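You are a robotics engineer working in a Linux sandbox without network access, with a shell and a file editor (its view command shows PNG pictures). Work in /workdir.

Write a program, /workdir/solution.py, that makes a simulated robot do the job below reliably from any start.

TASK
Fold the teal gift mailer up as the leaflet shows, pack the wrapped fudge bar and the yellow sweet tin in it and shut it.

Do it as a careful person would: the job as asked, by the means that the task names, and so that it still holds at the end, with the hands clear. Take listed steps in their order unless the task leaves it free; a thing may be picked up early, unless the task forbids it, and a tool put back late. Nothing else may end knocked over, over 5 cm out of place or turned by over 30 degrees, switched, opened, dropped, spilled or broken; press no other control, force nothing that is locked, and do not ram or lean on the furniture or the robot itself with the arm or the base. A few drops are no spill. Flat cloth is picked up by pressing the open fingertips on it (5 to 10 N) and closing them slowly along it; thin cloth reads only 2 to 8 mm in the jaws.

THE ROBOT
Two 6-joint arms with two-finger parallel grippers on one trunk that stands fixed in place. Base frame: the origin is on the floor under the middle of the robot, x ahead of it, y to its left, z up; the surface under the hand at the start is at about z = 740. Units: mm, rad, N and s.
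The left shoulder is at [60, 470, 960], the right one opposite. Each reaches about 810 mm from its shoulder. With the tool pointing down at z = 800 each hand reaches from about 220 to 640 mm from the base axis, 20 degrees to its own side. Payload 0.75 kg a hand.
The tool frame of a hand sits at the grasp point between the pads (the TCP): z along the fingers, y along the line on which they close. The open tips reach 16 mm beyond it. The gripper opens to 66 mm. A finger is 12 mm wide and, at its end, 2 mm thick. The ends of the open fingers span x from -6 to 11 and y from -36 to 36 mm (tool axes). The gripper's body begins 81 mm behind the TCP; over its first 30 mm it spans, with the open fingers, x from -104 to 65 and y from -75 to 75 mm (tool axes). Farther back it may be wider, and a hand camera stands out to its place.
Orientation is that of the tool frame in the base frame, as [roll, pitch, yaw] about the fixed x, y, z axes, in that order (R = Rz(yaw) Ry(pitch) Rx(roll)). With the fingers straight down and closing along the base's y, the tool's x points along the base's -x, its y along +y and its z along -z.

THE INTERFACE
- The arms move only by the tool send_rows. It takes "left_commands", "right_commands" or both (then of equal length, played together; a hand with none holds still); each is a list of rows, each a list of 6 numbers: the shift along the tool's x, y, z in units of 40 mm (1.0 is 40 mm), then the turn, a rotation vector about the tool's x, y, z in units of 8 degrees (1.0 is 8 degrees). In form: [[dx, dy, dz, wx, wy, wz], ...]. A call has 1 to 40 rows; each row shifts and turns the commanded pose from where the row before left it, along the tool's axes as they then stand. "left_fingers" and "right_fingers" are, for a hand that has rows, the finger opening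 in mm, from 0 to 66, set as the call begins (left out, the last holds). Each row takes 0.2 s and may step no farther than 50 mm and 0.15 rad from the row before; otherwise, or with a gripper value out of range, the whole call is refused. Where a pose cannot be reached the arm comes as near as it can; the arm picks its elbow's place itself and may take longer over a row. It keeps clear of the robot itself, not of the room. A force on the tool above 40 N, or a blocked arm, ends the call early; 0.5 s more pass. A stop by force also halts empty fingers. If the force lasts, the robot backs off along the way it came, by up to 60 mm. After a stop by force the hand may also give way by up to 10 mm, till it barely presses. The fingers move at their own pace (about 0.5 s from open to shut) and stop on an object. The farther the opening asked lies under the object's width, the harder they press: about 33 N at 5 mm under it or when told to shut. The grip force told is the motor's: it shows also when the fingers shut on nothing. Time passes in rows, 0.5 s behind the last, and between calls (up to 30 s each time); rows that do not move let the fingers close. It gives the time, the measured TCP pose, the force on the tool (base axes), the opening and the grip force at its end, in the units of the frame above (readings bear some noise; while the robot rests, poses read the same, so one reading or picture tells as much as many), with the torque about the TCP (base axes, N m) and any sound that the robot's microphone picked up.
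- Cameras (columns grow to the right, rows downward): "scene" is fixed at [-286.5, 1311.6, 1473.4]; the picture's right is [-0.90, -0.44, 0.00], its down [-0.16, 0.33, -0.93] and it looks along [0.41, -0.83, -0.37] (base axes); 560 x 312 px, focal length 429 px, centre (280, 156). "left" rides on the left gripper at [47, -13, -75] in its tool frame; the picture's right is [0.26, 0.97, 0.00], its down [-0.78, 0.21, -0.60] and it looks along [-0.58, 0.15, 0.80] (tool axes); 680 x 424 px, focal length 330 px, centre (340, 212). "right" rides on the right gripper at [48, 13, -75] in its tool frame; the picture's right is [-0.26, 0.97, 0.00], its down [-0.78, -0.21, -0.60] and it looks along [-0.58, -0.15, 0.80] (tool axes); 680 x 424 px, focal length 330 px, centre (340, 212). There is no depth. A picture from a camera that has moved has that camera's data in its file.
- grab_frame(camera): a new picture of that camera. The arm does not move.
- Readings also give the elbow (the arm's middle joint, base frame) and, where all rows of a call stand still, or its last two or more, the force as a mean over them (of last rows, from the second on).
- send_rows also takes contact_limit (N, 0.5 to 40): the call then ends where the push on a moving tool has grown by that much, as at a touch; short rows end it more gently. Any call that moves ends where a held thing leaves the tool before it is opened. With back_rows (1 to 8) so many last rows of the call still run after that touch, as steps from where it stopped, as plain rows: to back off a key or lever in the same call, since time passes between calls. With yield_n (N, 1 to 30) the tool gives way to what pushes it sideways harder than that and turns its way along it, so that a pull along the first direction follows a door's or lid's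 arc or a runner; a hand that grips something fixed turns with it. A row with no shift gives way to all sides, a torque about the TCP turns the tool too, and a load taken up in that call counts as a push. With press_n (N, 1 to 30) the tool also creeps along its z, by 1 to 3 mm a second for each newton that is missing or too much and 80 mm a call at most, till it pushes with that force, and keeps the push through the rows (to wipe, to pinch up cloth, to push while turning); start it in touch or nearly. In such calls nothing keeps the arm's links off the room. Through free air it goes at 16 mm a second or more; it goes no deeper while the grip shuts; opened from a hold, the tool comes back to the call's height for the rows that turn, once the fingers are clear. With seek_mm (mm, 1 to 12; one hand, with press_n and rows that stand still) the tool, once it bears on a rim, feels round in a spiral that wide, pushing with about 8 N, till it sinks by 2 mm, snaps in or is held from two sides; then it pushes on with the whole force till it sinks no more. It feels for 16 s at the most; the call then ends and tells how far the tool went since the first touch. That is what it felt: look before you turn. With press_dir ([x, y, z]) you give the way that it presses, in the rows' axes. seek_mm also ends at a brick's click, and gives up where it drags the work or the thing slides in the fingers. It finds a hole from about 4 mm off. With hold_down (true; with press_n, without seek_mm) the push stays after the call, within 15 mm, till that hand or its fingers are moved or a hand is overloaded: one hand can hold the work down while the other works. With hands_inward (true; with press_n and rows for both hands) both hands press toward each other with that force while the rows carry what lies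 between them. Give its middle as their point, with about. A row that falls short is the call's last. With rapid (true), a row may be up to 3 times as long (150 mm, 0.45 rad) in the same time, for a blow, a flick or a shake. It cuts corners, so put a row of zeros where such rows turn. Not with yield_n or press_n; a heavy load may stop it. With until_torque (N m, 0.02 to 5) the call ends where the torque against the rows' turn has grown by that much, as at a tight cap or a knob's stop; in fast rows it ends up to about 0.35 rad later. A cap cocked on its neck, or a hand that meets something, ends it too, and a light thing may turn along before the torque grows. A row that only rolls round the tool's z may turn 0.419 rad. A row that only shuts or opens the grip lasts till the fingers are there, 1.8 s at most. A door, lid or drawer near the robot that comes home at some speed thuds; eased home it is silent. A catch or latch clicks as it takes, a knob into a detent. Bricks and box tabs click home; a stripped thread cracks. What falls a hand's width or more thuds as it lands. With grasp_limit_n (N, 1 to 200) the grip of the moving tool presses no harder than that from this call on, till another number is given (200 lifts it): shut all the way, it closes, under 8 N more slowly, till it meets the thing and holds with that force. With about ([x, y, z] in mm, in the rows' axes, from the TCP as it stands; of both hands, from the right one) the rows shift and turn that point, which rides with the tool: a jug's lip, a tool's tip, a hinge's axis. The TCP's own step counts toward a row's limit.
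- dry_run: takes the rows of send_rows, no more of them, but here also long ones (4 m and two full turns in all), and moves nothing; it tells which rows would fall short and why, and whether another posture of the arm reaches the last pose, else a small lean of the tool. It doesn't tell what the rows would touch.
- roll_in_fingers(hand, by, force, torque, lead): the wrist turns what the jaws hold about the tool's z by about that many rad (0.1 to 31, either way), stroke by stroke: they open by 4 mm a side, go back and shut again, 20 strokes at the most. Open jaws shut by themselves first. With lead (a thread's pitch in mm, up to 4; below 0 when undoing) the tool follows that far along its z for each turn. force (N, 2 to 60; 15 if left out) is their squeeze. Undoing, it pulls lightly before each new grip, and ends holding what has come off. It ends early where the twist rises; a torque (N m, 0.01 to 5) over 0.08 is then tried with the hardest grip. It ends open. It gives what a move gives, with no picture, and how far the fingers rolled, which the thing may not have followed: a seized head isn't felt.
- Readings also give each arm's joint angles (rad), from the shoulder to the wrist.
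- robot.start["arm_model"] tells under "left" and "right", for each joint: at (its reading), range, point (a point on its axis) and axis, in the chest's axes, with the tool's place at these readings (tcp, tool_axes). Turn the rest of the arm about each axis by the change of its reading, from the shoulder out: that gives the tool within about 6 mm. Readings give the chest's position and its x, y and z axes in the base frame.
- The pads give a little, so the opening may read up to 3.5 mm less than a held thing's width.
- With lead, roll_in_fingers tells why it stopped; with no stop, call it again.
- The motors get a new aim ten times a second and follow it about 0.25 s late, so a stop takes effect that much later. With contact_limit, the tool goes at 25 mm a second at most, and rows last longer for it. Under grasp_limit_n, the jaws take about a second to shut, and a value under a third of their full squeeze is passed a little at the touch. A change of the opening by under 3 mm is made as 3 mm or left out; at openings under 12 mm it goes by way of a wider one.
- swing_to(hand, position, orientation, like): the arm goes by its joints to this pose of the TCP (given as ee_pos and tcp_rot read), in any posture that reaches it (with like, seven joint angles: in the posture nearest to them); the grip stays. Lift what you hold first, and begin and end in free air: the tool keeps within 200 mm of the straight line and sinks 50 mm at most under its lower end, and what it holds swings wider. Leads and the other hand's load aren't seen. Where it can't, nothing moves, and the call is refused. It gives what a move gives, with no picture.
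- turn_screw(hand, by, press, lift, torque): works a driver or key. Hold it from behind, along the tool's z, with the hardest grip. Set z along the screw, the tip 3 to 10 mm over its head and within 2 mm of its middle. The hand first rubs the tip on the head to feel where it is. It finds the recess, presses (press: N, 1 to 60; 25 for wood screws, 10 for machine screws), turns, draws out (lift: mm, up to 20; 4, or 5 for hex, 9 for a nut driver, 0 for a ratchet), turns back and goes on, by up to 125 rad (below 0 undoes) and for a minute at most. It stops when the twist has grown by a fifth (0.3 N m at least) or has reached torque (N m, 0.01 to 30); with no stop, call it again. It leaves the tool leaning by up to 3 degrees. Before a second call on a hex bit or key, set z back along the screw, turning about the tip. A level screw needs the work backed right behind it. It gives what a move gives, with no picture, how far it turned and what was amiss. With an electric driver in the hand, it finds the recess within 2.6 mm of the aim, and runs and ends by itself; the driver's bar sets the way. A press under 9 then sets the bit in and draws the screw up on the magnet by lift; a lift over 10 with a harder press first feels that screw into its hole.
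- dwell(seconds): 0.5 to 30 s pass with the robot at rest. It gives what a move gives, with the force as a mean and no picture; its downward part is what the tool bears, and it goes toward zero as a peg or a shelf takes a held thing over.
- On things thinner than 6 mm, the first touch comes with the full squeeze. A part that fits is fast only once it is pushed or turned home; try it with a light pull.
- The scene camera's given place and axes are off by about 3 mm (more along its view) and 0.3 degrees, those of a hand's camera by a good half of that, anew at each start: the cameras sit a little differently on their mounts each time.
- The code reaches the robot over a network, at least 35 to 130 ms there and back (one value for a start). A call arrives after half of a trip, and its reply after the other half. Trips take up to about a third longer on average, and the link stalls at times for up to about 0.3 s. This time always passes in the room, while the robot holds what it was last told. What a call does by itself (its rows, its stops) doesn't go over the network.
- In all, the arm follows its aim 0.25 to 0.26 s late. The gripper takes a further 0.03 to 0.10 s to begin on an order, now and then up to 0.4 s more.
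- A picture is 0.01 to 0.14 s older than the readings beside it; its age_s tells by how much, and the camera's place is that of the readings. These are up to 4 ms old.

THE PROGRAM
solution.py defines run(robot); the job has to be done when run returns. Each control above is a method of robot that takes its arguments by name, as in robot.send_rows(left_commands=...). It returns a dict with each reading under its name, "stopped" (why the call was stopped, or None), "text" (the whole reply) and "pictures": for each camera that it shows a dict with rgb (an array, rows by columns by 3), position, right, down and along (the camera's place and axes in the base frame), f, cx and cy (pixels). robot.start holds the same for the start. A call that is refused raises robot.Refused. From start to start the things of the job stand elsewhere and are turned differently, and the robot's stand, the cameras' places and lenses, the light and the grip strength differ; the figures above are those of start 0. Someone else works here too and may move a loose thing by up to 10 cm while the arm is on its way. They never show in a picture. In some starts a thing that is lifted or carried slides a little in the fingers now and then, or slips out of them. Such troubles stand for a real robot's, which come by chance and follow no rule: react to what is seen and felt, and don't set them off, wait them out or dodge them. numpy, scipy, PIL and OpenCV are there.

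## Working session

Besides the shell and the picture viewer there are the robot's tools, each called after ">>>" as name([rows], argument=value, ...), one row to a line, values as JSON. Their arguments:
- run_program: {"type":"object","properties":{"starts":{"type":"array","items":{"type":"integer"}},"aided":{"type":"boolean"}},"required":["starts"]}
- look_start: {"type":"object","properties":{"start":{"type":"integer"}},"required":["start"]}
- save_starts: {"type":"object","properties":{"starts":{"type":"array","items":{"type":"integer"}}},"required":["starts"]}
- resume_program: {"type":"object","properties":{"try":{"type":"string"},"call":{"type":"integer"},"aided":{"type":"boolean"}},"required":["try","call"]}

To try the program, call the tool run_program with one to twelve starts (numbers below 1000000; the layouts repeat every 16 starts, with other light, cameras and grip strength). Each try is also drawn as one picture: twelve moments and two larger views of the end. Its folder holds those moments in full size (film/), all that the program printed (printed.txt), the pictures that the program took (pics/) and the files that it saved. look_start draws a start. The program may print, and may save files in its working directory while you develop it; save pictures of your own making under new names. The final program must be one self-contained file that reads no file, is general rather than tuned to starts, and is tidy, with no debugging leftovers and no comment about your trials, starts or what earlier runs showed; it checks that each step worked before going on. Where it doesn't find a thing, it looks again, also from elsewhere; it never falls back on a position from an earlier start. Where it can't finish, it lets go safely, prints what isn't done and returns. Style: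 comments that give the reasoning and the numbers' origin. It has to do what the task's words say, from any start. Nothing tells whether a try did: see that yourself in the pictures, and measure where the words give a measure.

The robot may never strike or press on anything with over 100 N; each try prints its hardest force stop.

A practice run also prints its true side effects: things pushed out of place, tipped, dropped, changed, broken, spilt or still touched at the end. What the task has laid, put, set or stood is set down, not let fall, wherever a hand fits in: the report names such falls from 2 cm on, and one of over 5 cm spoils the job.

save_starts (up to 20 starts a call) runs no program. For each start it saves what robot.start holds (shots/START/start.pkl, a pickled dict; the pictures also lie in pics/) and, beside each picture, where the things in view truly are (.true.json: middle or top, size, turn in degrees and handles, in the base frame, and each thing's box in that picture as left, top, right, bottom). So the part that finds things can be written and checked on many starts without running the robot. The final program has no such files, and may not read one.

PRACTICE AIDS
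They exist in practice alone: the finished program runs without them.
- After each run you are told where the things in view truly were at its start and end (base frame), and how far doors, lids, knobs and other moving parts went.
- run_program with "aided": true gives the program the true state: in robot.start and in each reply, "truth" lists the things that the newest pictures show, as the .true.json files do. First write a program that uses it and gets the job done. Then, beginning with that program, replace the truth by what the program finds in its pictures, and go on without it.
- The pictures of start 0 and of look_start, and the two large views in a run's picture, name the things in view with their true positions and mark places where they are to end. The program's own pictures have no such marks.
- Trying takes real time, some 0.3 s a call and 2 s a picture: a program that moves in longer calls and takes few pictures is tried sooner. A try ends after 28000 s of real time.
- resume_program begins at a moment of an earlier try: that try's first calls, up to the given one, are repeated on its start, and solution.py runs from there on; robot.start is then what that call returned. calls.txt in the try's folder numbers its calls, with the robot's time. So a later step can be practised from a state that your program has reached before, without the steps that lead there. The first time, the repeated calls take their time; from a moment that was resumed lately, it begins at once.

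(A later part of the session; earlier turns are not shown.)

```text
truly, at the end (base frame, mm): teal gift mailer middle [380.0, 87.0, 741.0], turned -94.0 degrees; teal gift mailer left wall top middle [386.0, 172.0, 803.0], turned to 87.3 degrees (shut 90.0, open 0.0); teal gift mailer left lid wing middle [386.0, 158.0, 778.0], turned to 103.1 degrees (shut 90.0, open 0.0); teal gift mailer lid middle [380.0, 87.0, 800.0], turned to 91.3 degrees (shut 90.0, open 0.0); teal gift mailer left outer wall middle [386.0, 175.0, 772.0], turned to 89.5 degrees (shut 90.0, open 0.0); teal gift mailer left inner wall middle [386.0, 168.0, 773.0], turned to 92.0 degrees (shut 90.0, open 0.0); teal gift mailer front wall middle [326.0, 90.0, 772.0], turned to 89.2 degrees (shut 90.0, open 0.0); teal gift mailer tuck flap middle [329.0, 90.0, 771.0], turned to 88.2 degrees (shut 90.0, open 0.0); teal gift mailer back wall middle [433.0, 83.0, 772.0], turned to 91.2 degrees (shut 90.0, open 0.0); teal gift mailer right wall top middle [375.0, 2.0, 803.0], turned to 79.3 degrees (shut 90.0, open 0.0); teal gift mailer right inner wall middle [375.0, 5.0, 774.0], turned to 99.9 degrees (shut 90.0, open 0.0); teal gift mailer right outer wall middle [374.0, -2.0, 772.0], turned to 89.6 degrees (shut 90.0, open 0.0); leaflet middle [553.0, -530.0, 873.0], turned -87.0 degrees
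truly, parts that move: teal gift mailer right outer wall turns from 90 (shut) to 0 (open) degrees: -0 at the start, -0 to 90.4 on the way, 89.6 at the end; teal gift mailer right front ear turns from 90 (shut) to 0 (open) degrees: -0 at the start, -46 to 157.2 on the way, 89.5 at the end; teal gift mailer front wall turns from 90 (shut) to 0 (open) degrees: 0 at the start, 0 to 151.5 on the way, 89.2 at the end; teal gift mailer right wall top turns from 90 (shut) to 0 (open) degrees: 0 at the start, -0.4 to 80.3 on the way, 79.3 at the end; teal gift mailer right back ear turns from 90 (shut) to 0 (open) degrees: 0 at the start, -17.8 to 160.4 on the way, 89.5 at the end; teal gift mailer right inner wall turns from 90 (shut) to 0 (open) degrees: 0 at the start, 0 to 114.4 on the way, 99.9 at the end; teal gift mailer back wall turns from 90 (shut) to 0 (open) degrees: -0 at the start, -0 to 144.5 on the way, 91.2 at the end; teal gift mailer left front ear turns from 90 (shut) to 0 (open) degrees: -0 at the start, -46 to 158.6 on the way, 89.5 at the end
done {'lT': 87, 'lFE': 90, 'lW': 103, 'LID': 91, 'lO': 90, 'lI': 92, 'lBE': 90, 'FW': 89, 'TF': 88, 'BW': 91, 'rT': 79, 'rW': 91}
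tries 19 trouble 0

start 2: the program ran to its end; ended at 1096 s after 500 calls; force stops 0; side effects: none; picture: runs/061_start2/film.png
truly, at the start (base frame, mm): teal gift mailer middle [305.0, -172.0, 741.0], turned -62.0 degrees; wrapped fudge bar middle [311.0, 168.0, 749.0], turned -29.0 degrees; teal gift mailer inside top [309.0, -170.0, 743.0], turned -62.0 degrees; yellow sweet tin middle [553.0, 108.0, 749.0], turned 19.0 degrees; teal gift mailer left lid wing middle [407.0, -6.0, 741.0], turned to 0.0 degrees (shut 90.0, open 0.0); teal gift mailer left back ear middle [328.0, -37.0, 741.0], turned to 0.0 degrees (shut 90.0, open 0.0); teal gift mailer left inner wall middle [219.0, -7.0, 741.0], turned to 0.0 degrees (shut 90.0, open 0.0); teal gift mailer left wall top middle [234.0, -36.0, 741.0], turned to 0.0 degrees (shut 90.0, open 0.0); teal gift mailer left outer wall middle [250.0, -66.0, 741.0], turned to -0.0 degrees (shut 90.0, open 0.0); teal gift mailer lid middle [452.0, -95.0, 741.0], turned to -0.0 degrees (shut 90.0, open 0.0); teal gift mailer right outer wall middle [360.0, -277.0, 741.0], turned to -0.0 degrees (shut 90.0, open 0.0); teal gift mailer right back ear middle [428.0, -230.0, 741.0], turned to 0.0 degrees (shut 90.0, open 0.0); teal gift mailer right wall top middle [376.0, -307.0, 741.0], turned to 0.0 degrees (shut 90.0, open 0.0); teal gift mailer back wall middle [380.0, -133.0, 741.0], turned to -0.0 degrees (shut 90.0, open 0.0); teal gift mailer tuck flap middle [522.0, -58.0, 741.0], turned to -0.0 degrees (shut 90.0, open 0.0); teal gift mailer right front ear middle [282.0, -306.0, 741.0], turned to -0.0 degrees (shut 90.0, open 0.0)
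truly, at the end (base frame, mm): teal gift mailer middle [390.0, 87.0, 741.0], turned -93.0 degrees; teal gift mailer left wall top middle [394.0, 173.0, 802.0], turned to 92.4 degrees (shut 90.0, open 0.0); teal gift mailer left front ear middle [364.0, 174.0, 771.0], turned to 89.5 degrees (shut 90.0, open 0.0); teal gift mailer left lid wing middle [395.0, 159.0, 779.0], turned to 103.1 degrees (shut 90.0, open 0.0); teal gift mailer left outer wall middle [394.0, 176.0, 772.0], turned to 89.6 degrees (shut 90.0, open 0.0); teal gift mailer lid middle [391.0, 87.0, 800.0], turned to 91.2 degrees (shut 90.0, open 0.0); teal gift mailer left inner wall middle [394.0, 169.0, 772.0], turned to 86.9 degrees (shut 90.0, open 0.0); teal gift mailer front wall middle [337.0, 90.0, 772.0], turned to 89.2 degrees (shut 90.0, open 0.0); teal gift mailer tuck flap middle [340.0, 90.0, 771.0], turned to 88.4 degrees (shut 90.0, open 0.0); teal gift mailer back wall middle [443.0, 85.0, 772.0], turned to 91.2 degrees (shut 90.0, open 0.0); teal gift mailer right wall top middle [387.0, 2.0, 803.0], turned to 82.4 degrees (shut 90.0, open 0.0); teal gift mailer right inner wall middle [387.0, 6.0, 773.0], turned to 96.8 degrees (shut 90.0, open 0.0); teal gift mailer right outer wall middle [386.0, -1.0, 772.0], turned to 89.6 degrees (shut 90.0, open 0.0); leaflet middle [540.0, -586.0, 873.0], turned -86.0 degrees
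truly, parts that move: teal gift mailer left lid wing turns from 90 (shut) to 0 (open) degrees: 0 at the start, -15.4 to 172 on the way, 103.1 at the end; teal gift mailer left back ear turns from 90 (shut) to 0 (open) degrees: 0 at the start, -23.1 to 153.8 on the way, 89.5 at the end; teal gift mailer left inner wall turns from 90 (shut) to 0 (open) degrees: 0 at the start, 0 to 117 on the way, 86.9 at the end; teal gift mailer left wall top turns from 90 (shut) to 0 (open) degrees: 0 at the start, 0 to 99.7 on the way, 92.4 at the end; teal gift mailer left outer wall turns from 90 (shut) to 0 (open) degrees: -0 at the start, -0 to 90.4 on the way, 89.6 at the end; teal gift mailer lid turns from 90 (shut) to 0 (open) degrees: -0 at the start, -56.2 to 91.4 on the way, 91.2 at the end; teal gift mailer right outer wall turns from 90 (shut) to 0 (open) degrees: -0 at the start, -0 to 90.4 on the way, 89.6 at the end; teal gift mailer right back ear turns from 90 (shut) to 0 (open) degrees: 0 at the start, -23.1 to 158.9 on the way, 89.5 at the end
done {'lT': 92, 'lFE': 90, 'lW': 103, 'lO': 90, 'LID': 91, 'lI': 87, 'lBE': 90, 'FW': 89, 'TF': 88, 'BW': 91, 'rT': 82, 'rW': 92}
tries 18 trouble 0

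start 4: the program ran to its end; ended at 879 s after 381 calls; force stops 0; side effects: giftbox front is still touched; picture: runs/061_start4/film.png
truly, at the start (base frame, mm): teal gift mailer middle [272.0, -151.0, 741.0], turned -93.0 degrees; wrapped fudge bar middle [307.0, 142.0, 749.0], turned 5.0 degrees; teal gift mailer inside top [276.0, -151.0, 743.0], turned -93.0 degrees; yellow sweet tin middle [496.0, 116.0, 749.0], turned 43.0 degrees; teal gift mailer right lid wing middle [433.0, -259.0, 741.0], turned to 0.0 degrees (shut 90.0, open 0.0); teal gift mailer right back ear middle [349.0, -263.0, 741.0], turned to 0.0 degrees (shut 90.0, open 0.0); teal gift mailer left inner wall middle [281.0, 35.0, 741.0], turned to 0.0 degrees (shut 90.0, open 0.0); teal gift mailer lid middle [438.0, -159.0, 741.0], turned to -0.0 degrees (shut 90.0, open 0.0); teal gift mailer tuck flap middle [516.0, -163.0, 741.0], turned to -0.0 degrees (shut 90.0, open 0.0); teal gift mailer left wall top middle [279.0, 2.0, 741.0], turned to 0.0 degrees (shut 90.0, open 0.0); teal gift mailer left back ear middle [360.0, -47.0, 741.0], turned to 0.0 degrees (shut 90.0, open 0.0); teal gift mailer left lid wing middle [443.0, -60.0, 741.0], turned to 0.0 degrees (shut 90.0, open 0.0); teal gift mailer left outer wall middle [278.0, -32.0, 741.0], turned to -0.0 degrees (shut 90.0, open 0.0); teal gift mailer back wall middle [356.0, -155.0, 741.0], turned to -0.0 degrees (shut 90.0, open 0.0); teal gift mailer right wall top middle [264.0, -304.0, 741.0], turned to 0.0 degrees (shut 90.0, open 0.0); teal gift mailer right outer wall middle [266.0, -270.0, 741.0], turned to -0.0 degrees (shut 90.0, open 0.0)
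truly, at the end (base frame, mm): teal gift mailer middle [394.0, 0.0, 742.0], turned -90.0 degrees; wrapped fudge bar middle [291.0, 324.0, 749.0], turned 0.0 degrees; teal gift mailer inside top [398.0, 0.0, 743.0], turned -90.0 degrees; yellow sweet tin middle [292.0, 257.0, 749.0], turned 0.0 degrees; teal gift mailer front wall middle [339.0, 0.0, 772.0], turned to 87.3 degrees (shut 90.0, open 0.0); teal gift mailer left front ear middle [363.0, 89.0, 772.0], turned to 81.2 degrees (shut 90.0, open 0.0); teal gift mailer left outer wall middle [395.0, 119.0, 742.0], turned to 0.7 degrees (shut 90.0, open 0.0); teal gift mailer left back ear middle [430.0, 88.0, 774.0], turned to 82.2 degrees (shut 90.0, open 0.0); teal gift mailer back wall middle [453.0, 0.0, 772.0], turned to 81.1 degrees (shut 90.0, open 0.0); teal gift mailer left wall top middle [395.0, 153.0, 742.0], turned to 0.2 degrees (shut 90.0, open 0.0); teal gift mailer right front ear middle [363.0, -87.0, 772.0], turned to 84.2 degrees (shut 90.0, open 0.0); teal gift mailer lid middle [465.0, 0.0, 853.0], turned to 0.5 degrees (shut 90.0, open 0.0); teal gift mailer left lid wing middle [465.0, 99.0, 854.0], turned to 0.1 degrees (shut 90.0, open 0.0); teal gift mailer left inner wall middle [395.0, 186.0, 743.0], turned to 0.1 degrees (shut 90.0, open 0.0); teal gift mailer right inner wall middle [394.0, -99.0, 807.0], turned to 70.2 degrees (shut 90.0, open 0.0); teal gift mailer right back ear middle [429.0, -88.0, 774.0], turned to 82.3 degrees (shut 90.0, open 0.0)
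truly, parts that move: teal gift mailer right lid wing turns from 90 (shut) to 0 (open) degrees: 0 at the start, 0 to 0.2 on the way, 0.1 at the end; teal gift mailer right back ear turns from 90 (shut) to 0 (open) degrees: 0 at the start, -19.1 to 161.4 on the way, 82.3 at the end; teal gift mailer left inner wall turns from 90 (shut) to 0 (open) degrees: 0 at the start, 0 to 0.2 on the way, 0.1 at the end; teal gift mailer lid turns from 90 (shut) to 0 (open) degrees: -0 at the start, -0.1 to 11.5 on the way, 0.5 at the end; teal gift mailer tuck flap turns from 90 (shut) to 0 (open) degrees: -0 at the start, -0 to 34 on the way, 11.7 at the end; teal gift mailer left wall top turns from 90 (shut) to 0 (open) degrees: 0 at the start, -0.2 to 0.3 on the way, 0.2 at the end; teal gift mailer left back ear turns from 90 (shut) to 0 (open) degrees: 0 at the start, -19.1 to 162.7 on the way, 82.2 at the end; teal gift mailer left lid wing turns from 90 (shut) to 0 (open) degrees: 0 at the start, 0 to 0.3 on the way, 0.1 at the end
Trying again: the right hand cannot reach [389. -71. 800.]
Trying again: the right hand cannot reach [387. -70. 800.]
Trying again: the right hand cannot reach [388. -70. 800.]
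FAILED locking the right wall did not work [('experiment', 2098), ('job', 1943), ('<lambda>', 1935), ('fold_side', 1883), ('until', 1795)]
tries 16 trouble 3

start 6: the program ran to its end; ended at 882 s after 381 calls; force stops 0; side effects: giftbox front is still touched; picture: runs/061_start6/film.png
truly, at the start (base frame, mm): teal gift mailer middle [368.0, -170.0, 741.0], turned -88.0 degrees; wrapped fudge bar middle [337.0, 178.0, 749.0], turned -28.0 degrees; teal gift mailer inside top [372.0, -170.0, 743.0], turned -88.0 degrees; yellow sweet tin middle [469.0, 84.0, 749.0], turned 2.0 degrees; teal gift mailer left inner wall middle [363.0, 16.0, 741.0], turned to 0.0 degrees (shut 90.0, open 0.0); teal gift mailer left wall top middle [364.0, -18.0, 741.0], turned to 0.0 degrees (shut 90.0, open 0.0); teal gift mailer left outer wall middle [365.0, -51.0, 741.0], turned to -0.0 degrees (shut 90.0, open 0.0); teal gift mailer right outer wall middle [372.0, -289.0, 741.0], turned to -0.0 degrees (shut 90.0, open 0.0); teal gift mailer right front ear middle [289.0, -281.0, 741.0], turned to -0.0 degrees (shut 90.0, open 0.0); teal gift mailer front wall middle [285.0, -173.0, 741.0], turned to 0.0 degrees (shut 90.0, open 0.0); teal gift mailer right wall top middle [373.0, -323.0, 741.0], turned to 0.0 degrees (shut 90.0, open 0.0); teal gift mailer left front ear middle [283.0, -64.0, 741.0], turned to -0.0 degrees (shut 90.0, open 0.0); teal gift mailer left back ear middle [448.0, -60.0, 741.0], turned to 0.0 degrees (shut 90.0, open 0.0); teal gift mailer right inner wall middle [373.0, -356.0, 741.0], turned to 0.0 degrees (shut 90.0, open 0.0); teal gift mailer right back ear middle [454.0, -277.0, 741.0], turned to 0.0 degrees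 (shut 90.0, open 0.0); teal gift mailer back wall middle [453.0, -168.0, 741.0], turned to -0.0 degrees (shut 90.0, open 0.0)
truly, at the end (base frame, mm): teal gift mailer middle [391.0, -1.0, 742.0], turned -90.0 degrees; wrapped fudge bar middle [291.0, 323.0, 749.0], turned 1.0 degrees; teal gift mailer inside top [395.0, -1.0, 743.0], turned -90.0 degrees; yellow sweet tin middle [293.0, 254.0, 749.0], turned 1.0 degrees; teal gift mailer left front ear middle [359.0, 89.0, 772.0], turned to 78.2 degrees (shut 90.0, open 0.0); teal gift mailer front wall middle [336.0, -1.0, 772.0], turned to 87.4 degrees (shut 90.0, open 0.0); teal gift mailer left outer wall middle [391.0, 118.0, 742.0], turned to 0.6 degrees (shut 90.0, open 0.0); teal gift mailer left back ear middle [426.0, 88.0, 774.0], turned to 80.1 degrees (shut 90.0, open 0.0); teal gift mailer back wall middle [449.0, -1.0, 772.0], turned to 81.8 degrees (shut 90.0, open 0.0); teal gift mailer left wall top middle [391.0, 152.0, 742.0], turned to 0.1 degrees (shut 90.0, open 0.0); teal gift mailer right front ear middle [359.0, -88.0, 772.0], turned to 84.4 degrees (shut 90.0, open 0.0); teal gift mailer lid middle [460.0, -1.0, 853.0], turned to 0.4 degrees (shut 90.0, open 0.0); teal gift mailer left lid wing middle [461.0, 98.0, 854.0], turned to -1.0 degrees (shut 90.0, open 0.0); teal gift mailer left inner wall middle [391.0, 185.0, 743.0], turned to 0.1 degrees (shut 90.0, open 0.0); teal gift mailer right inner wall middle [391.0, -100.0, 807.0], turned to 70.6 degrees (shut 90.0, open 0.0); teal gift mailer right back ear middle [425.0, -90.0, 774.0], turned to 80.8 degrees (shut 90.0, open 0.0)
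truly, parts that move: teal gift mailer left inner wall turns from 90 (shut) to 0 (open) degrees: 0 at the start, 0 to 0.4 on the way, 0.1 at the end; teal gift mailer left wall top turns from 90 (shut) to 0 (open) degrees: 0 at the start, -0.3 to 0.2 on the way, 0.1 at the end; teal gift mailer left outer wall turns from 90 (shut) to 0 (open) degrees: -0 at the start, -0 to 4.3 on the way, 0.6 at the end; teal gift mailer right outer wall turns from 90 (shut) to 0 (open) degrees: -0 at the start, -0 to 90.4 on the way, 51.4 at the end; teal gift mailer right front ear turns from 90 (shut) to 0 (open) degrees: -0 at the start, -33.9 to 158.8 on the way, 84.4 at the end; teal gift mailer front wall turns from 90 (shut) to 0 (open) degrees: 0 at the start, 0 to 148.5 on the way, 87.4 at the end; teal gift mailer right wall top turns from 90 (shut) to 0 (open) degrees: 0 at the start, 0 to 73.2 on the way, 36 at the end; teal gift mailer left front ear turns from 90 (shut) to 0 (open) degrees: -0 at the start, -33.9 to 153.6 on the way, 78.2 at the end
Trying again: no free way for the left hand
Trying again: the right hand cannot reach [384. -70. 800.]
Trying again: the right hand cannot reach [385. -71. 800.]
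Trying again: the right hand cannot reach [385. -71. 800.]
FAILED locking the right wall did not work [('experiment', 2098), ('job', 1943), ('<lambda>', 1935), ('fold_side', 1883), ('until', 1795)]
tries 16 trouble 4

start 7: the program ran to its end; ended at 807 s after 426 calls; force stops 0; side effects: none; picture: runs/061_start7/film.png
truly, at the start (base frame, mm): teal gift mailer middle [349.0, -185.0, 741.0], turned -93.0 degrees; wrapped fudge bar middle [279.0, 118.0, 749.0], turned 13.0 degrees; teal gift mailer inside top [353.0, -185.0, 743.0], turned -93.0 degrees; yellow sweet tin middle [489.0, 167.0, 749.0], turned 29.0 degrees; teal gift mailer left inner wall middle [360.0, 1.0, 741.0], turned to 0.0 degrees (shut 90.0, open 0.0); teal gift mailer left wall top middle [358.0, -33.0, 741.0], turned to 0.0 degrees (shut 90.0, open 0.0); teal gift mailer left outer wall middle [356.0, -66.0, 741.0], turned to -0.0 degrees (shut 90.0, open 0.0); teal gift mailer front wall middle [266.0, -180.0, 741.0], turned to 0.0 degrees (shut 90.0, open 0.0); teal gift mailer left front ear middle [273.0, -72.0, 741.0], turned to -0.0 degrees (shut 90.0, open 0.0); teal gift mailer left back ear middle [438.0, -82.0, 741.0], turned to 0.0 degrees (shut 90.0, open 0.0); teal gift mailer back wall middle [433.0, -190.0, 741.0], turned to -0.0 degrees (shut 90.0, open 0.0); teal gift mailer right front ear middle [260.0, -289.0, 741.0], turned to -0.0 degrees (shut 90.0, open 0.0); teal gift mailer right outer wall middle [342.0, -304.0, 741.0], turned to -0.0 degrees (shut 90.0, open 0.0); teal gift mailer right back ear middle [425.0, -298.0, 741.0], turned to 0.0 degrees (shut 90.0, open 0.0); teal gift mailer right wall top middle [340.0, -338.0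, 741.0], turned to 0.0 degrees (shut 90.0, open 0.0); teal gift mailer left lid wing middle [522.0, -96.0, 741.0], turned to 0.0 degrees (shut 90.0, open 0.0)
truly, at the end (base frame, mm): teal gift mailer middle [372.0, -75.0, 741.0], turned -77.0 degrees; wrapped fudge bar middle [292.0, 326.0, 749.0], turned 0.0 degrees; teal gift mailer inside top [375.0, -74.0, 743.0], turned -77.0 degrees; yellow sweet tin middle [291.0, 267.0, 749.0], turned 5.0 degrees; teal gift mailer tuck flap middle [435.0, -60.0, 932.0], turned to 15.2 degrees (shut 90.0, open 0.0); teal gift mailer right lid wing middle [457.0, -156.0, 854.0], turned to 0.1 degrees (shut 90.0, open 0.0); teal gift mailer lid middle [434.0, -60.0, 854.0], turned to -0.0 degrees (shut 90.0, open 0.0); teal gift mailer right front ear middle [329.0, -196.0, 766.0], turned to -13.1 degrees (shut 90.0, open 0.0); teal gift mailer front wall middle [308.0, -90.0, 769.0], turned to 67.0 degrees (shut 90.0, open 0.0); teal gift mailer left lid wing middle [411.0, 37.0, 854.0], turned to 0.1 degrees (shut 90.0, open 0.0); teal gift mailer right back ear middle [455.0, -166.0, 770.0], turned to -8.7 degrees (shut 90.0, open 0.0); teal gift mailer back wall middle [426.0, -62.0, 772.0], turned to 84.5 degrees (shut 90.0, open 0.0); teal gift mailer right outer wall middle [399.0, -190.0, 742.0], turned to 0.0 degrees (shut 90.0, open 0.0); teal gift mailer right wall top middle [407.0, -223.0, 742.0], turned to -0.2 degrees (shut 90.0, open 0.0); teal gift mailer right inner wall middle [415.0, -256.0, 742.0], turned to 0.3 degrees (shut 90.0, open 0.0); teal gift mailer left back ear middle [383.0, 18.0, 773.0], turned to 83.8 degrees (shut 90.0, open 0.0)
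truly, parts that move: teal gift mailer left inner wall turns from 90 (shut) to 0 (open) degrees: 0 at the start, 0 to 1.7 on the way, 0.9 at the end; teal gift mailer left wall top turns from 90 (shut) to 0 (open) degrees: 0 at the start, 0 to 2 on the way, 0.8 at the end; teal gift mailer left outer wall turns from 90 (shut) to 0 (open) degrees: -0 at the start, -5.6 to 0.6 on the way, 0.2 at the end; teal gift mailer front wall turns from 90 (shut) to 0 (open) degrees: 0 at the start, 0 to 150.1 on the way, 67 at the end; teal gift mailer left front ear turns from 90 (shut) to 0 (open) degrees: -0 at the start, -40.8 to 0.2 on the way, -11.8 at the end; teal gift mailer left back ear turns from 90 (shut) to 0 (open) degrees: 0 at the start, -25.6 to 165.1 on the way, 83.8 at the end; teal gift mailer back wall turns from 90 (shut) to 0 (open) degrees: -0 at the start, -0 to 147.7 on the way, 84.5 at the end; teal gift mailer right front ear turns from 90 (shut) to 0 (open) degrees: -0 at the start, -40.8 to 0.3 on the way, -13.1 at the end
Trying again: a hand was held up on its way
Trying again: a hand was held up on its way
Trying again: a hand was held up on its way
Trying again: a hand was held up on its way
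Trying again: the front wall is not in the fingers
Trying again: the front wall is not in the fingers
Trying again: the front wall is not in the fingers
Trying again: the mailer could not be held by its front wall
Trying again: the front wall is not in the fingers
Trying again: the front wall is not in the fingers
Trying again: the front wall is not in the fingers
Trying again: the front wall is not in the fingers
Trying again: the front wall is not in the fingers
Trying again: the mailer could not be held by its front wall
FAILED the mailer could not be made out [('job', 1943), ('<lambda>', 1934), ('fold_ears', 1873), ('until', 1792), ('inspect', 1146)]
tries 12 trouble 14

start 9: the program ran to its end; ended at 806 s after 359 calls; force stops 0; side effects: giftbox front is still touched; picture: runs/061_start9/film.png
truly, at the start (base frame, mm): teal gift mailer middle [316.0, -120.0, 741.0], turned -73.0 degrees; wrapped fudge bar middle [336.0, 177.0, 749.0], turned 16.0 degrees; teal gift mailer inside top [320.0, -119.0, 743.0], turned -73.0 degrees; yellow sweet tin middle [525.0, 184.0, 749.0], turned 1.0 degrees; teal gift mailer right back ear middle [427.0, -200.0, 741.0], turned to 0.0 degrees (shut 90.0, open 0.0); teal gift mailer right outer wall middle [351.0, -234.0, 741.0], turned to -0.0 degrees (shut 90.0, open 0.0); teal gift mailer back wall middle [396.0, -96.0, 741.0], turned to -0.0 degrees (shut 90.0, open 0.0); teal gift mailer right wall top middle [361.0, -266.0, 741.0], turned to 0.0 degrees (shut 90.0, open 0.0); teal gift mailer right inner wall middle [370.0, -298.0, 741.0], turned to 0.0 degrees (shut 90.0, open 0.0); teal gift mailer right lid wing middle [504.0, -166.0, 741.0], turned to 0.0 degrees (shut 90.0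, open 0.0); teal gift mailer right front ear middle [269.0, -248.0, 741.0], turned to -0.0 degrees (shut 90.0, open 0.0); teal gift mailer lid middle [475.0, -71.0, 741.0], turned to -0.0 degrees (shut 90.0, open 0.0); teal gift mailer front wall middle [236.0, -145.0, 741.0], turned to 0.0 degrees (shut 90.0, open 0.0); teal gift mailer left back ear middle [363.0, 8.0, 741.0], turned to 0.0 degrees (shut 90.0, open 0.0); teal gift mailer left outer wall middle [281.0, -6.0, 741.0], turned to -0.0 degrees (shut 90.0, open 0.0); teal gift mailer left lid wing middle [446.0, 24.0, 741.0], turned to 0.0 degrees (shut 90.0, open 0.0)
truly, at the end (base frame, mm): teal gift mailer middle [393.0, 1.0, 742.0], turned -90.0 degrees; wrapped fudge bar middle [295.0, 324.0, 749.0], turned -1.0 degrees; teal gift mailer inside top [397.0, 1.0, 743.0], turned -90.0 degrees; yellow sweet tin middle [294.0, 258.0, 749.0], turned -1.0 degrees; teal gift mailer left front ear middle [361.0, 90.0, 772.0], turned to 80.8 degrees (shut 90.0, open 0.0); teal gift mailer front wall middle [338.0, 1.0, 772.0], turned to 87.4 degrees (shut 90.0, open 0.0); teal gift mailer left outer wall middle [393.0, 120.0, 742.0], turned to 0.5 degrees (shut 90.0, open 0.0); teal gift mailer left back ear middle [428.0, 92.0, 774.0], turned to 77.2 degrees (shut 90.0, open 0.0); teal gift mailer left wall top middle [393.0, 154.0, 742.0], turned to 0.1 degrees (shut 90.0, open 0.0); teal gift mailer back wall middle [451.0, 1.0, 772.0], turned to 81.3 degrees (shut 90.0, open 0.0); teal gift mailer right front ear middle [362.0, -86.0, 772.0], turned to 84.3 degrees (shut 90.0, open 0.0); teal gift mailer left inner wall middle [393.0, 187.0, 742.0], turned to -0.0 degrees (shut 90.0, open 0.0); teal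 gift mailer lid middle [463.0, 2.0, 853.0], turned to 0.7 degrees (shut 90.0, open 0.0); teal gift mailer left lid wing middle [463.0, 101.0, 854.0], turned to 0.2 degrees (shut 90.0, open 0.0); teal gift mailer right inner wall middle [393.0, -98.0, 807.0], turned to 69.7 degrees (shut 90.0, open 0.0); teal gift mailer right back ear middle [428.0, -87.0, 774.0], turned to 81.5 degrees (shut 90.0, open 0.0)
truly, parts that move: teal gift mailer right back ear turns from 90 (shut) to 0 (open) degrees: 0 at the start, -18.6 to 158.7 on the way, 81.5 at the end; teal gift mailer right outer wall turns from 90 (shut) to 0 (open) degrees: -0 at the start, -0 to 90.4 on the way, 51.2 at the end; teal gift mailer back wall turns from 90 (shut) to 0 (open) degrees: -0 at the start, -0 to 144.9 on the way, 81.3 at the end; teal gift mailer right wall top turns from 90 (shut) to 0 (open) degrees: 0 at the start, 0 to 72 on the way, 36.4 at the end; teal gift mailer right inner wall turns from 90 (shut) to 0 (open) degrees: 0 at the start, 0 to 116.7 on the way, 69.7 at the end; teal gift mailer right lid wing turns from 90 (shut) to 0 (open) degrees: 0 at the start, 0 to 0.1 on the way, 0.1 at the end; teal gift mailer right front ear turns from 90 (shut) to 0 (open) degrees: -0 at the start, -40.2 to 159.5 on the way, 84.3 at the end; teal gift mailer lid turns from 90 (shut) to 0 (open) degrees: -0 at the start, -0.1 to 11.7 on the way, 0.7 at the end
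Trying again: the right hand cannot reach [389. -69. 800.]
Trying again: the right hand cannot reach [389. -69. 800.]
Trying again: the right hand cannot reach [388. -70. 800.]
FAILED locking the right wall did not work [('experiment', 2098), ('job', 1943), ('<lambda>', 1935), ('fold_side', 1883), ('until', 1795)]
tries 15 trouble 3

start 10: the program ran to its end; ended at 1139 s after 524 calls; force stops 0; side effects: none; picture: runs/061_start10/film.png
truly, at the start (base frame, mm): teal gift mailer middle [269.0, -87.0, 741.0], turned -93.0 degrees; wrapped fudge bar middle [333.0, 211.0, 749.0], turned 22.0 degrees; teal gift mailer inside top [273.0, -87.0, 743.0], turned -93.0 degrees; yellow sweet tin middle [429.0, 111.0, 749.0], turned 6.0 degrees; teal gift mailer right back ear middle [347.0, -199.0, 741.0], turned to 0.0 degrees (shut 90.0, open 0.0); teal gift mailer right outer wall middle [264.0, -206.0, 741.0], turned to -0.0 degrees (shut 90.0, open 0.0); teal gift mailer back wall middle [353.0, -91.0, 741.0], turned to -0.0 degrees (shut 90.0, open 0.0); teal gift mailer right wall top middle [262.0, -239.0, 741.0], turned to 0.0 degrees (shut 90.0, open 0.0); teal gift mailer right lid wing middle [431.0, -193.0, 741.0], turned to 0.0 degrees (shut 90.0, open 0.0); teal gift mailer right inner wall middle [261.0, -273.0, 741.0], turned to 0.0 degrees (shut 90.0, open 0.0); teal gift mailer lid middle [435.0, -94.0, 741.0], turned to -0.0 degrees (shut 90.0, open 0.0); teal gift mailer right front ear middle [182.0, -191.0, 741.0], turned to -0.0 degrees (shut 90.0, open 0.0); teal gift mailer front wall middle [185.0, -83.0, 741.0], turned to -0.0 degrees (shut 90.0, open 0.0); teal gift mailer left inner wall middle [277.0, 99.0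, 741.0], turned to 0.0 degrees (shut 90.0, open 0.0); teal gift mailer left back ear middle [356.0, 18.0, 741.0], turned to 0.0 degrees (shut 90.0, open 0.0); teal gift mailer left outer wall middle [274.0, 32.0, 741.0], turned to -0.0 degrees (shut 90.0, open 0.0)
truly, at the end (base frame, mm): teal gift mailer left wall top middle [390.0, 170.0, 803.0], turned to 88.0 degrees (shut 90.0, open 0.0); teal gift mailer left lid wing middle [390.0, 157.0, 779.0], turned to 103.3 degrees (shut 90.0, open 0.0); teal gift mailer lid middle [381.0, 86.0, 800.0], turned to 91.3 degrees (shut 90.0, open 0.0); teal gift mailer left outer wall middle [390.0, 174.0, 772.0], turned to 89.5 degrees (shut 90.0, open 0.0); teal gift mailer left inner wall middle [390.0, 167.0, 773.0], turned to 91.3 degrees (shut 90.0, open 0.0); teal gift mailer front wall middle [327.0, 92.0, 772.0], turned to 89.2 degrees (shut 90.0, open 0.0); teal gift mailer tuck flap middle [330.0, 91.0, 771.0], turned to 88.3 degrees (shut 90.0, open 0.0); teal gift mailer back wall middle [433.0, 80.0, 772.0], turned to 91.1 degrees (shut 90.0, open 0.0); teal gift mailer right wall top middle [371.0, 1.0, 803.0], turned to 85.3 degrees (shut 90.0, open 0.0); teal gift mailer right lid wing middle [373.0, 9.0, 778.0], turned to 90.7 degrees (shut 90.0, open 0.0); teal gift mailer right inner wall middle [372.0, 5.0, 773.0], turned to 94.0 degrees (shut 90.0, open 0.0); teal gift mailer right outer wall middle [371.0, -2.0, 772.0], turned to 89.6 degrees (shut 90.0, open 0.0); leaflet middle [579.0, -583.0, 873.0], turned -79.0 degrees
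truly, parts that move: teal gift mailer right back ear turns from 90 (shut) to 0 (open) degrees: 0 at the start, -20.9 to 158 on the way, 89.5 at the end; teal gift mailer right outer wall turns from 90 (shut) to 0 (open) degrees: -0 at the start, -0 to 90.4 on the way, 89.6 at the end; teal gift mailer back wall turns from 90 (shut) to 0 (open) degrees: -0 at the start, -0 to 145.9 on the way, 91.1 at the end; teal gift mailer right wall top turns from 90 (shut) to 0 (open) degrees: 0 at the start, -0.2 to 85.8 on the way, 85.3 at the end; teal gift mailer right lid wing turns from 90 (shut) to 0 (open) degrees: 0 at the start, 0 to 172 on the way, 90.7 at the end; teal gift mailer right inner wall turns from 90 (shut) to 0 (open) degrees: 0 at the start, 0 to 111.6 on the way, 94 at the end; teal gift mailer lid turns from 90 (shut) to 0 (open) degrees: -0 at the start, -54.8 to 91.4 on the way, 91.3 at the end; teal gift mailer right front ear turns from 90 (shut) to 0 (open) degrees: -0 at the start, -52 to 159.9 on the way, 89.5 at the end
Trying again: the right hand cannot reach [ 396. -114.  729.]
Trying again: the right hand cannot reach [ 403. -102.  742.]
done {'lT': 88, 'lFE': 90, 'lW': 103, 'LID': 91, 'lO': 90, 'lI': 91, 'lBE': 90, 'FW': 89, 'TF': 88, 'BW': 91, 'rT': 85, 'rW': 91}
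tries 20 trouble 2

start 11: the program ran to its end; ended at 524 s after 237 calls; force stops 0; side effects: none; picture: runs/061_start11/film.png
truly, at the start (base frame, mm): teal gift mailer middle [287.0, -144.0, 741.0], turned -103.0 degrees; wrapped fudge bar middle [329.0, 167.0, 749.0], turned 12.0 degrees; teal gift mailer inside top [291.0, -145.0, 743.0], turned -103.0 degrees; yellow sweet tin middle [569.0, 105.0, 749.0], turned -5.0 degrees; teal gift mailer left inner wall middle [330.0, 37.0, 741.0], turned to 0.0 degrees (shut 90.0, open 0.0); teal gift mailer left wall top middle [322.0, 4.0, 741.0], turned to 0.0 degrees (shut 90.0, open 0.0); teal gift mailer back wall middle [369.0, -164.0, 741.0], turned to -0.0 degrees (shut 90.0, open 0.0); teal gift mailer left outer wall middle [314.0, -29.0, 741.0], turned to -0.0 degrees (shut 90.0, open 0.0); teal gift mailer right outer wall middle [259.0, -260.0, 741.0], turned to -0.0 degrees (shut 90.0, open 0.0); teal gift mailer front wall middle [205.0, -125.0, 741.0], turned to -0.0 degrees (shut 90.0, open 0.0); teal gift mailer right back ear middle [342.0, -269.0, 741.0], turned to 0.0 degrees (shut 90.0, open 0.0); teal gift mailer left back ear middle [392.0, -58.0, 741.0], turned to 0.0 degrees (shut 90.0, open 0.0); teal gift mailer left front ear middle [232.0, -20.0, 741.0], turned to -0.0 degrees (shut 90.0, open 0.0); teal gift mailer lid middle [449.0, -183.0, 741.0], turned to -0.0 degrees (shut 90.0, open 0.0); teal gift mailer right wall top middle [251.0, -293.0, 741.0], turned to 0.0 degrees (shut 90.0, open 0.0); teal gift mailer right front ear middle [181.0, -231.0, 741.0], turned to -0.0 degrees (shut 90.0, open 0.0)
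truly, at the end (base frame, mm): teal gift mailer middle [404.0, -92.0, 741.0], turned -9.0 degrees; wrapped fudge bar middle [298.0, 322.0, 749.0], turned 0.0 degrees; teal gift mailer inside top [405.0, -88.0, 743.0], turned -9.0 degrees; yellow sweet tin middle [299.0, 256.0, 749.0], turned 0.0 degrees; teal gift mailer front wall middle [391.0, -175.0, 746.0], turned to 9.2 degrees (shut 90.0, open 0.0); teal gift mailer left front ear middle [284.0, -156.0, 746.0], turned to 0.1 degrees (shut 90.0, open 0.0); teal gift mailer tuck flap middle [415.0, -26.0, 932.0], turned to 11.4 degrees (shut 90.0, open 0.0); teal gift mailer left lid wing middle [316.0, -12.0, 854.0], turned to 0.4 degrees (shut 90.0, open 0.0); teal gift mailer lid middle [414.0, -28.0, 854.0], turned to 0.8 degrees (shut 90.0, open 0.0); teal gift mailer right front ear middle [498.0, -191.0, 746.0], turned to 0.2 degrees (shut 90.0, open 0.0); teal gift mailer left outer wall middle [287.0, -73.0, 742.0], turned to 0.0 degrees (shut 90.0, open 0.0); teal gift mailer right lid wing middle [513.0, -44.0, 854.0], turned to 0.1 degrees (shut 90.0, open 0.0); teal gift mailer left wall top middle [253.0, -68.0, 742.0], turned to 0.3 degrees (shut 90.0, open 0.0); teal gift mailer back wall middle [413.0, -36.0, 772.0], turned to 83.7 degrees (shut 90.0, open 0.0); teal gift mailer left back ear middle [307.0, -16.0, 770.0], turned to -7.3 degrees (shut 90.0, open 0.0); teal gift mailer left inner wall middle [220.0, -63.0, 742.0], turned to 0.1 degrees (shut 90.0, open 0.0)
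truly, parts that move: teal gift mailer left inner wall turns from 90 (shut) to 0 (open) degrees: 0 at the start, 0 to 0.1 on the way, 0.1 at the end; teal gift mailer left wall top turns from 90 (shut) to 0 (open) degrees: 0 at the start, 0 to 0.5 on the way, 0.3 at the end; teal gift mailer back wall turns from 90 (shut) to 0 (open) degrees: -0 at the start, -0 to 146.5 on the way, 83.7 at the end; teal gift mailer left outer wall turns from 90 (shut) to 0 (open) degrees: -0 at the start, -0 to 0.2 on the way, 0 at the end; teal gift mailer right outer wall turns from 90 (shut) to 0 (open) degrees: -0 at the start, -0 to 0.4 on the way, 0 at the end; teal gift mailer front wall turns from 90 (shut) to 0 (open) degrees: -0 at the start, -0 to 29 on the way, 9.2 at the end; teal gift mailer right back ear turns from 90 (shut) to 0 (open) degrees: 0 at the start, -22.6 to 0.1 on the way, -7.3 at the end; teal gift mailer left back ear turns from 90 (shut) to 0 (open) degrees: 0 at the start, -22.6 to 0.2 on the way, -7.3 at the end
Trying again: a hand was held up on its way
Trying again: a hand was held up on its way
Trying again: a hand was held up on its way
Trying again: a hand was held up on its way
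FAILED raising the front wall did not work [('experiment', 2098), ('job', 1943), ('<lambda>', 1934), ('raise_walls', 1861), ('until', 1795)]
tries 9 trouble 4

start 12: the program ran to its end; ended at 824 s after 358 calls; force stops 0; side effects: giftbox front is still touched; picture: runs/061_start12/film.png
truly, at the start (base frame, mm): teal gift mailer middle [349.0, -175.0, 741.0], turned -76.0 degrees; wrapped fudge bar middle [269.0, 102.0, 749.0], turned 1.0 degrees; teal gift mailer inside top [352.0, -174.0, 743.0], turned -76.0 degrees; yellow sweet tin middle [557.0, 113.0, 749.0], turned -1.0 degrees; teal gift mailer right outer wall middle [378.0, -290.0, 741.0], turned to -0.0 degrees (shut 90.0, open 0.0); teal gift mailer right wall top middle [386.0, -323.0, 741.0], turned to 0.0 degrees (shut 90.0, open 0.0); teal gift mailer left inner wall middle [302.0, 6.0, 741.0], turned to 0.0 degrees (shut 90.0, open 0.0); teal gift mailer right inner wall middle [395.0, -355.0, 741.0], turned to 0.0 degrees (shut 90.0, open 0.0); teal gift mailer right back ear middle [455.0, -259.0, 741.0], turned to 0.0 degrees (shut 90.0, open 0.0); teal gift mailer right front ear middle [295.0, -300.0, 741.0], turned to -0.0 degrees (shut 90.0, open 0.0); teal gift mailer left wall top middle [311.0, -27.0, 741.0], turned to 0.0 degrees (shut 90.0, open 0.0); teal gift mailer left outer wall middle [319.0, -59.0, 741.0], turned to -0.0 degrees (shut 90.0, open 0.0); teal gift mailer left back ear middle [402.0, -49.0, 741.0], turned to 0.0 degrees (shut 90.0, open 0.0); teal gift mailer back wall middle [430.0, -154.0, 741.0], turned to -0.0 degrees (shut 90.0, open 0.0); teal gift mailer front wall middle [267.0, -196.0, 741.0], turned to 0.0 degrees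 (shut 90.0, open 0.0); teal gift mailer right lid wing middle [535.0, -230.0, 741.0], turned to 0.0 degrees (shut 90.0, open 0.0)
truly, at the end (base frame, mm): teal gift mailer middle [391.0, 3.0, 742.0], turned -89.0 degrees; wrapped fudge bar middle [291.0, 323.0, 749.0], turned 0.0 degrees; teal gift mailer inside top [395.0, 3.0, 743.0], turned -89.0 degrees; yellow sweet tin middle [298.0, 253.0, 749.0], turned 1.0 degrees; teal gift mailer left front ear middle [358.0, 91.0, 772.0], turned to 80.4 degrees (shut 90.0, open 0.0); teal gift mailer front wall middle [336.0, 2.0, 772.0], turned to 86.9 degrees (shut 90.0, open 0.0); teal gift mailer left outer wall middle [389.0, 122.0, 742.0], turned to 0.5 degrees (shut 90.0, open 0.0); teal gift mailer left back ear middle [425.0, 93.0, 774.0], turned to 78.8 degrees (shut 90.0, open 0.0); teal gift mailer back wall middle [449.0, 3.0, 772.0], turned to 81.3 degrees (shut 90.0, open 0.0); teal gift mailer left wall top middle [389.0, 155.0, 742.0], turned to 0.1 degrees (shut 90.0, open 0.0); teal gift mailer right front ear middle [360.0, -85.0, 772.0], turned to 83.8 degrees (shut 90.0, open 0.0); teal gift mailer lid middle [461.0, 3.0, 853.0], turned to 0.6 degrees (shut 90.0, open 0.0); teal gift mailer left lid wing middle [460.0, 103.0, 854.0], turned to -0.9 degrees (shut 90.0, open 0.0); teal gift mailer left inner wall middle [389.0, 189.0, 742.0], turned to -0.0 degrees (shut 90.0, open 0.0); teal gift mailer right inner wall middle [392.0, -97.0, 806.0], turned to 70.3 degrees (shut 90.0, open 0.0); teal gift mailer right back ear middle [427.0, -85.0, 774.0], turned to 82.1 degrees (shut 90.0, open 0.0)
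truly, parts that move: teal gift mailer right outer wall turns from 90 (shut) to 0 (open) degrees: -0 at the start, -0 to 90.4 on the way, 50.4 at the end; teal gift mailer right wall top turns from 90 (shut) to 0 (open) degrees: 0 at the start, 0 to 73.7 on the way, 38.8 at the end; teal gift mailer left inner wall turns from 90 (shut) to 0 (open) degrees: 0 at the start, 0 to 0 on the way, -0 at the end; teal gift mailer right inner wall turns from 90 (shut) to 0 (open) degrees: 0 at the start, 0 to 117.6 on the way, 70.3 at the end; teal gift mailer right back ear turns from 90 (shut) to 0 (open) degrees: 0 at the start, -16 to 160.2 on the way, 82.1 at the end; teal gift mailer right front ear turns from 90 (shut) to 0 (open) degrees: -0 at the start, -33.7 to 155.6 on the way, 83.8 at the end; teal gift mailer left wall top turns from 90 (shut) to 0 (open) degrees: 0 at the start, 0 to 0.3 on the way, 0.1 at the end; teal gift mailer left outer wall turns from 90 (shut) to 0 (open) degrees: -0 at the start, -0 to 4.3 on the way, 0.5 at the end
Trying again: the right hand cannot reach [392. -67. 800.]
Trying again: the right hand cannot reach [392. -68. 800.]
Trying again: the right hand cannot reach [392. -68. 800.]
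FAILED locking the right wall did not work [('experiment', 2098), ('job', 1943), ('<lambda>', 1935), ('fold_side', 1883), ('until', 1795)]
tries 15 trouble 3

start 14: the program ran to its end; ended at 1114 s after 510 calls; force stops 0; side effects: none; picture: runs/061_start14/film.png
truly, at the start (base frame, mm): teal gift mailer middle [359.0, -160.0, 741.0], turned -118.0 degrees; wrapped fudge bar middle [295.0, 117.0, 749.0], turned 13.0 degrees; teal gift mailer inside top [362.0, -162.0, 743.0], turned -118.0 degrees; yellow sweet tin middle [490.0, 188.0, 749.0], turned -11.0 degrees; teal gift mailer back wall middle [433.0, -200.0, 741.0], turned to -0.0 degrees (shut 90.0, open 0.0); teal gift mailer right back ear middle [381.0, -295.0, 741.0], turned to 0.0 degrees (shut 90.0, open 0.0); teal gift mailer right outer wall middle [303.0, -265.0, 741.0], turned to -0.0 degrees (shut 90.0, open 0.0); teal gift mailer lid middle [506.0, -238.0, 741.0], turned to -0.0 degrees (shut 90.0, open 0.0); teal gift mailer right lid wing middle [459.0, -326.0, 741.0], turned to 0.0 degrees (shut 90.0, open 0.0); teal gift mailer right wall top middle [287.0, -295.0, 741.0], turned to 0.0 degrees (shut 90.0, open 0.0); teal gift mailer right inner wall middle [271.0, -325.0, 741.0], turned to 0.0 degrees (shut 90.0, open 0.0); teal gift mailer left back ear middle [482.0, -103.0, 741.0], turned to 0.0 degrees (shut 90.0, open 0.0); teal gift mailer front wall middle [285.0, -121.0, 741.0], turned to 0.0 degrees (shut 90.0, open 0.0); teal gift mailer right front ear middle [235.0, -217.0, 741.0], turned to -0.0 degrees (shut 90.0, open 0.0); teal gift mailer left front ear middle [336.0, -26.0, 741.0], turned to -0.0 degrees (shut 90.0, open 0.0); teal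 gift mailer left lid wing middle [552.0, -150.0, 741.0], turned to 0.0 degrees (shut 90.0, open 0.0)
truly, at the end (base frame, mm): teal gift mailer left wall top middle [387.0, 166.0, 803.0], turned to 89.7 degrees (shut 90.0, open 0.0); teal gift mailer left lid wing middle [387.0, 153.0, 778.0], turned to 103.2 degrees (shut 90.0, open 0.0); teal gift mailer left outer wall middle [387.0, 169.0, 772.0], turned to 89.5 degrees (shut 90.0, open 0.0); teal gift mailer left inner wall middle [387.0, 162.0, 773.0], turned to 89.6 degrees (shut 90.0, open 0.0); teal gift mailer lid middle [382.0, 81.0, 800.0], turned to 91.5 degrees (shut 90.0, open 0.0); teal gift mailer front wall middle [328.0, 84.0, 772.0], turned to 89.2 degrees (shut 90.0, open 0.0); teal gift mailer tuck flap middle [331.0, 84.0, 771.0], turned to 88.1 degrees (shut 90.0, open 0.0); teal gift mailer back wall middle [434.0, 78.0, 772.0], turned to 91.1 degrees (shut 90.0, open 0.0); teal gift mailer right wall top middle [376.0, -4.0, 803.0], turned to 89.2 degrees (shut 90.0, open 0.0); teal gift mailer right lid wing middle [378.0, 4.0, 778.0], turned to 90.8 degrees (shut 90.0, open 0.0); teal gift mailer right inner wall middle [377.0, 0.0, 773.0], turned to 90.1 degrees (shut 90.0, open 0.0); teal gift mailer right outer wall middle [376.0, -7.0, 772.0], turned to 89.5 degrees (shut 90.0, open 0.0); leaflet middle [530.0, -603.0, 873.0], turned -98.0 degrees
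truly, parts that move: teal gift mailer back wall turns from 90 (shut) to 0 (open) degrees: -0 at the start, -0 to 146.2 on the way, 91.1 at the end; teal gift mailer right back ear turns from 90 (shut) to 0 (open) degrees: 0 at the start, -21.7 to 158.7 on the way, 90 at the end; teal gift mailer right outer wall turns from 90 (shut) to 0 (open) degrees: -0 at the start, -0 to 90.4 on the way, 89.5 at the end; teal gift mailer lid turns from 90 (shut) to 0 (open) degrees: -0 at the start, -55.2 to 91.5 on the way, 91.5 at the end; teal gift mailer right lid wing turns from 90 (shut) to 0 (open) degrees: 0 at the start, 0 to 172 on the way, 90.8 at the end; teal gift mailer right wall top turns from 90 (shut) to 0 (open) degrees: 0 at the start, 0 to 90.2 on the way, 89.2 at the end; teal gift mailer right inner wall turns from 90 (shut) to 0 (open) degrees: 0 at the start, 0 to 113.3 on the way, 90.1 at the end; teal gift mailer left back ear turns from 90 (shut) to 0 (open) degrees: 0 at the start, -21.7 to 161.6 on the way, 89.5 at the end
done {'lT': 90, 'lFE': 90, 'lW': 103, 'lO': 90, 'lI': 90, 'LID': 92, 'lBE': 90, 'FW': 89, 'TF': 88, 'BW': 91, 'rT': 89, 'rW': 91}
tries 18 trouble 0
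```

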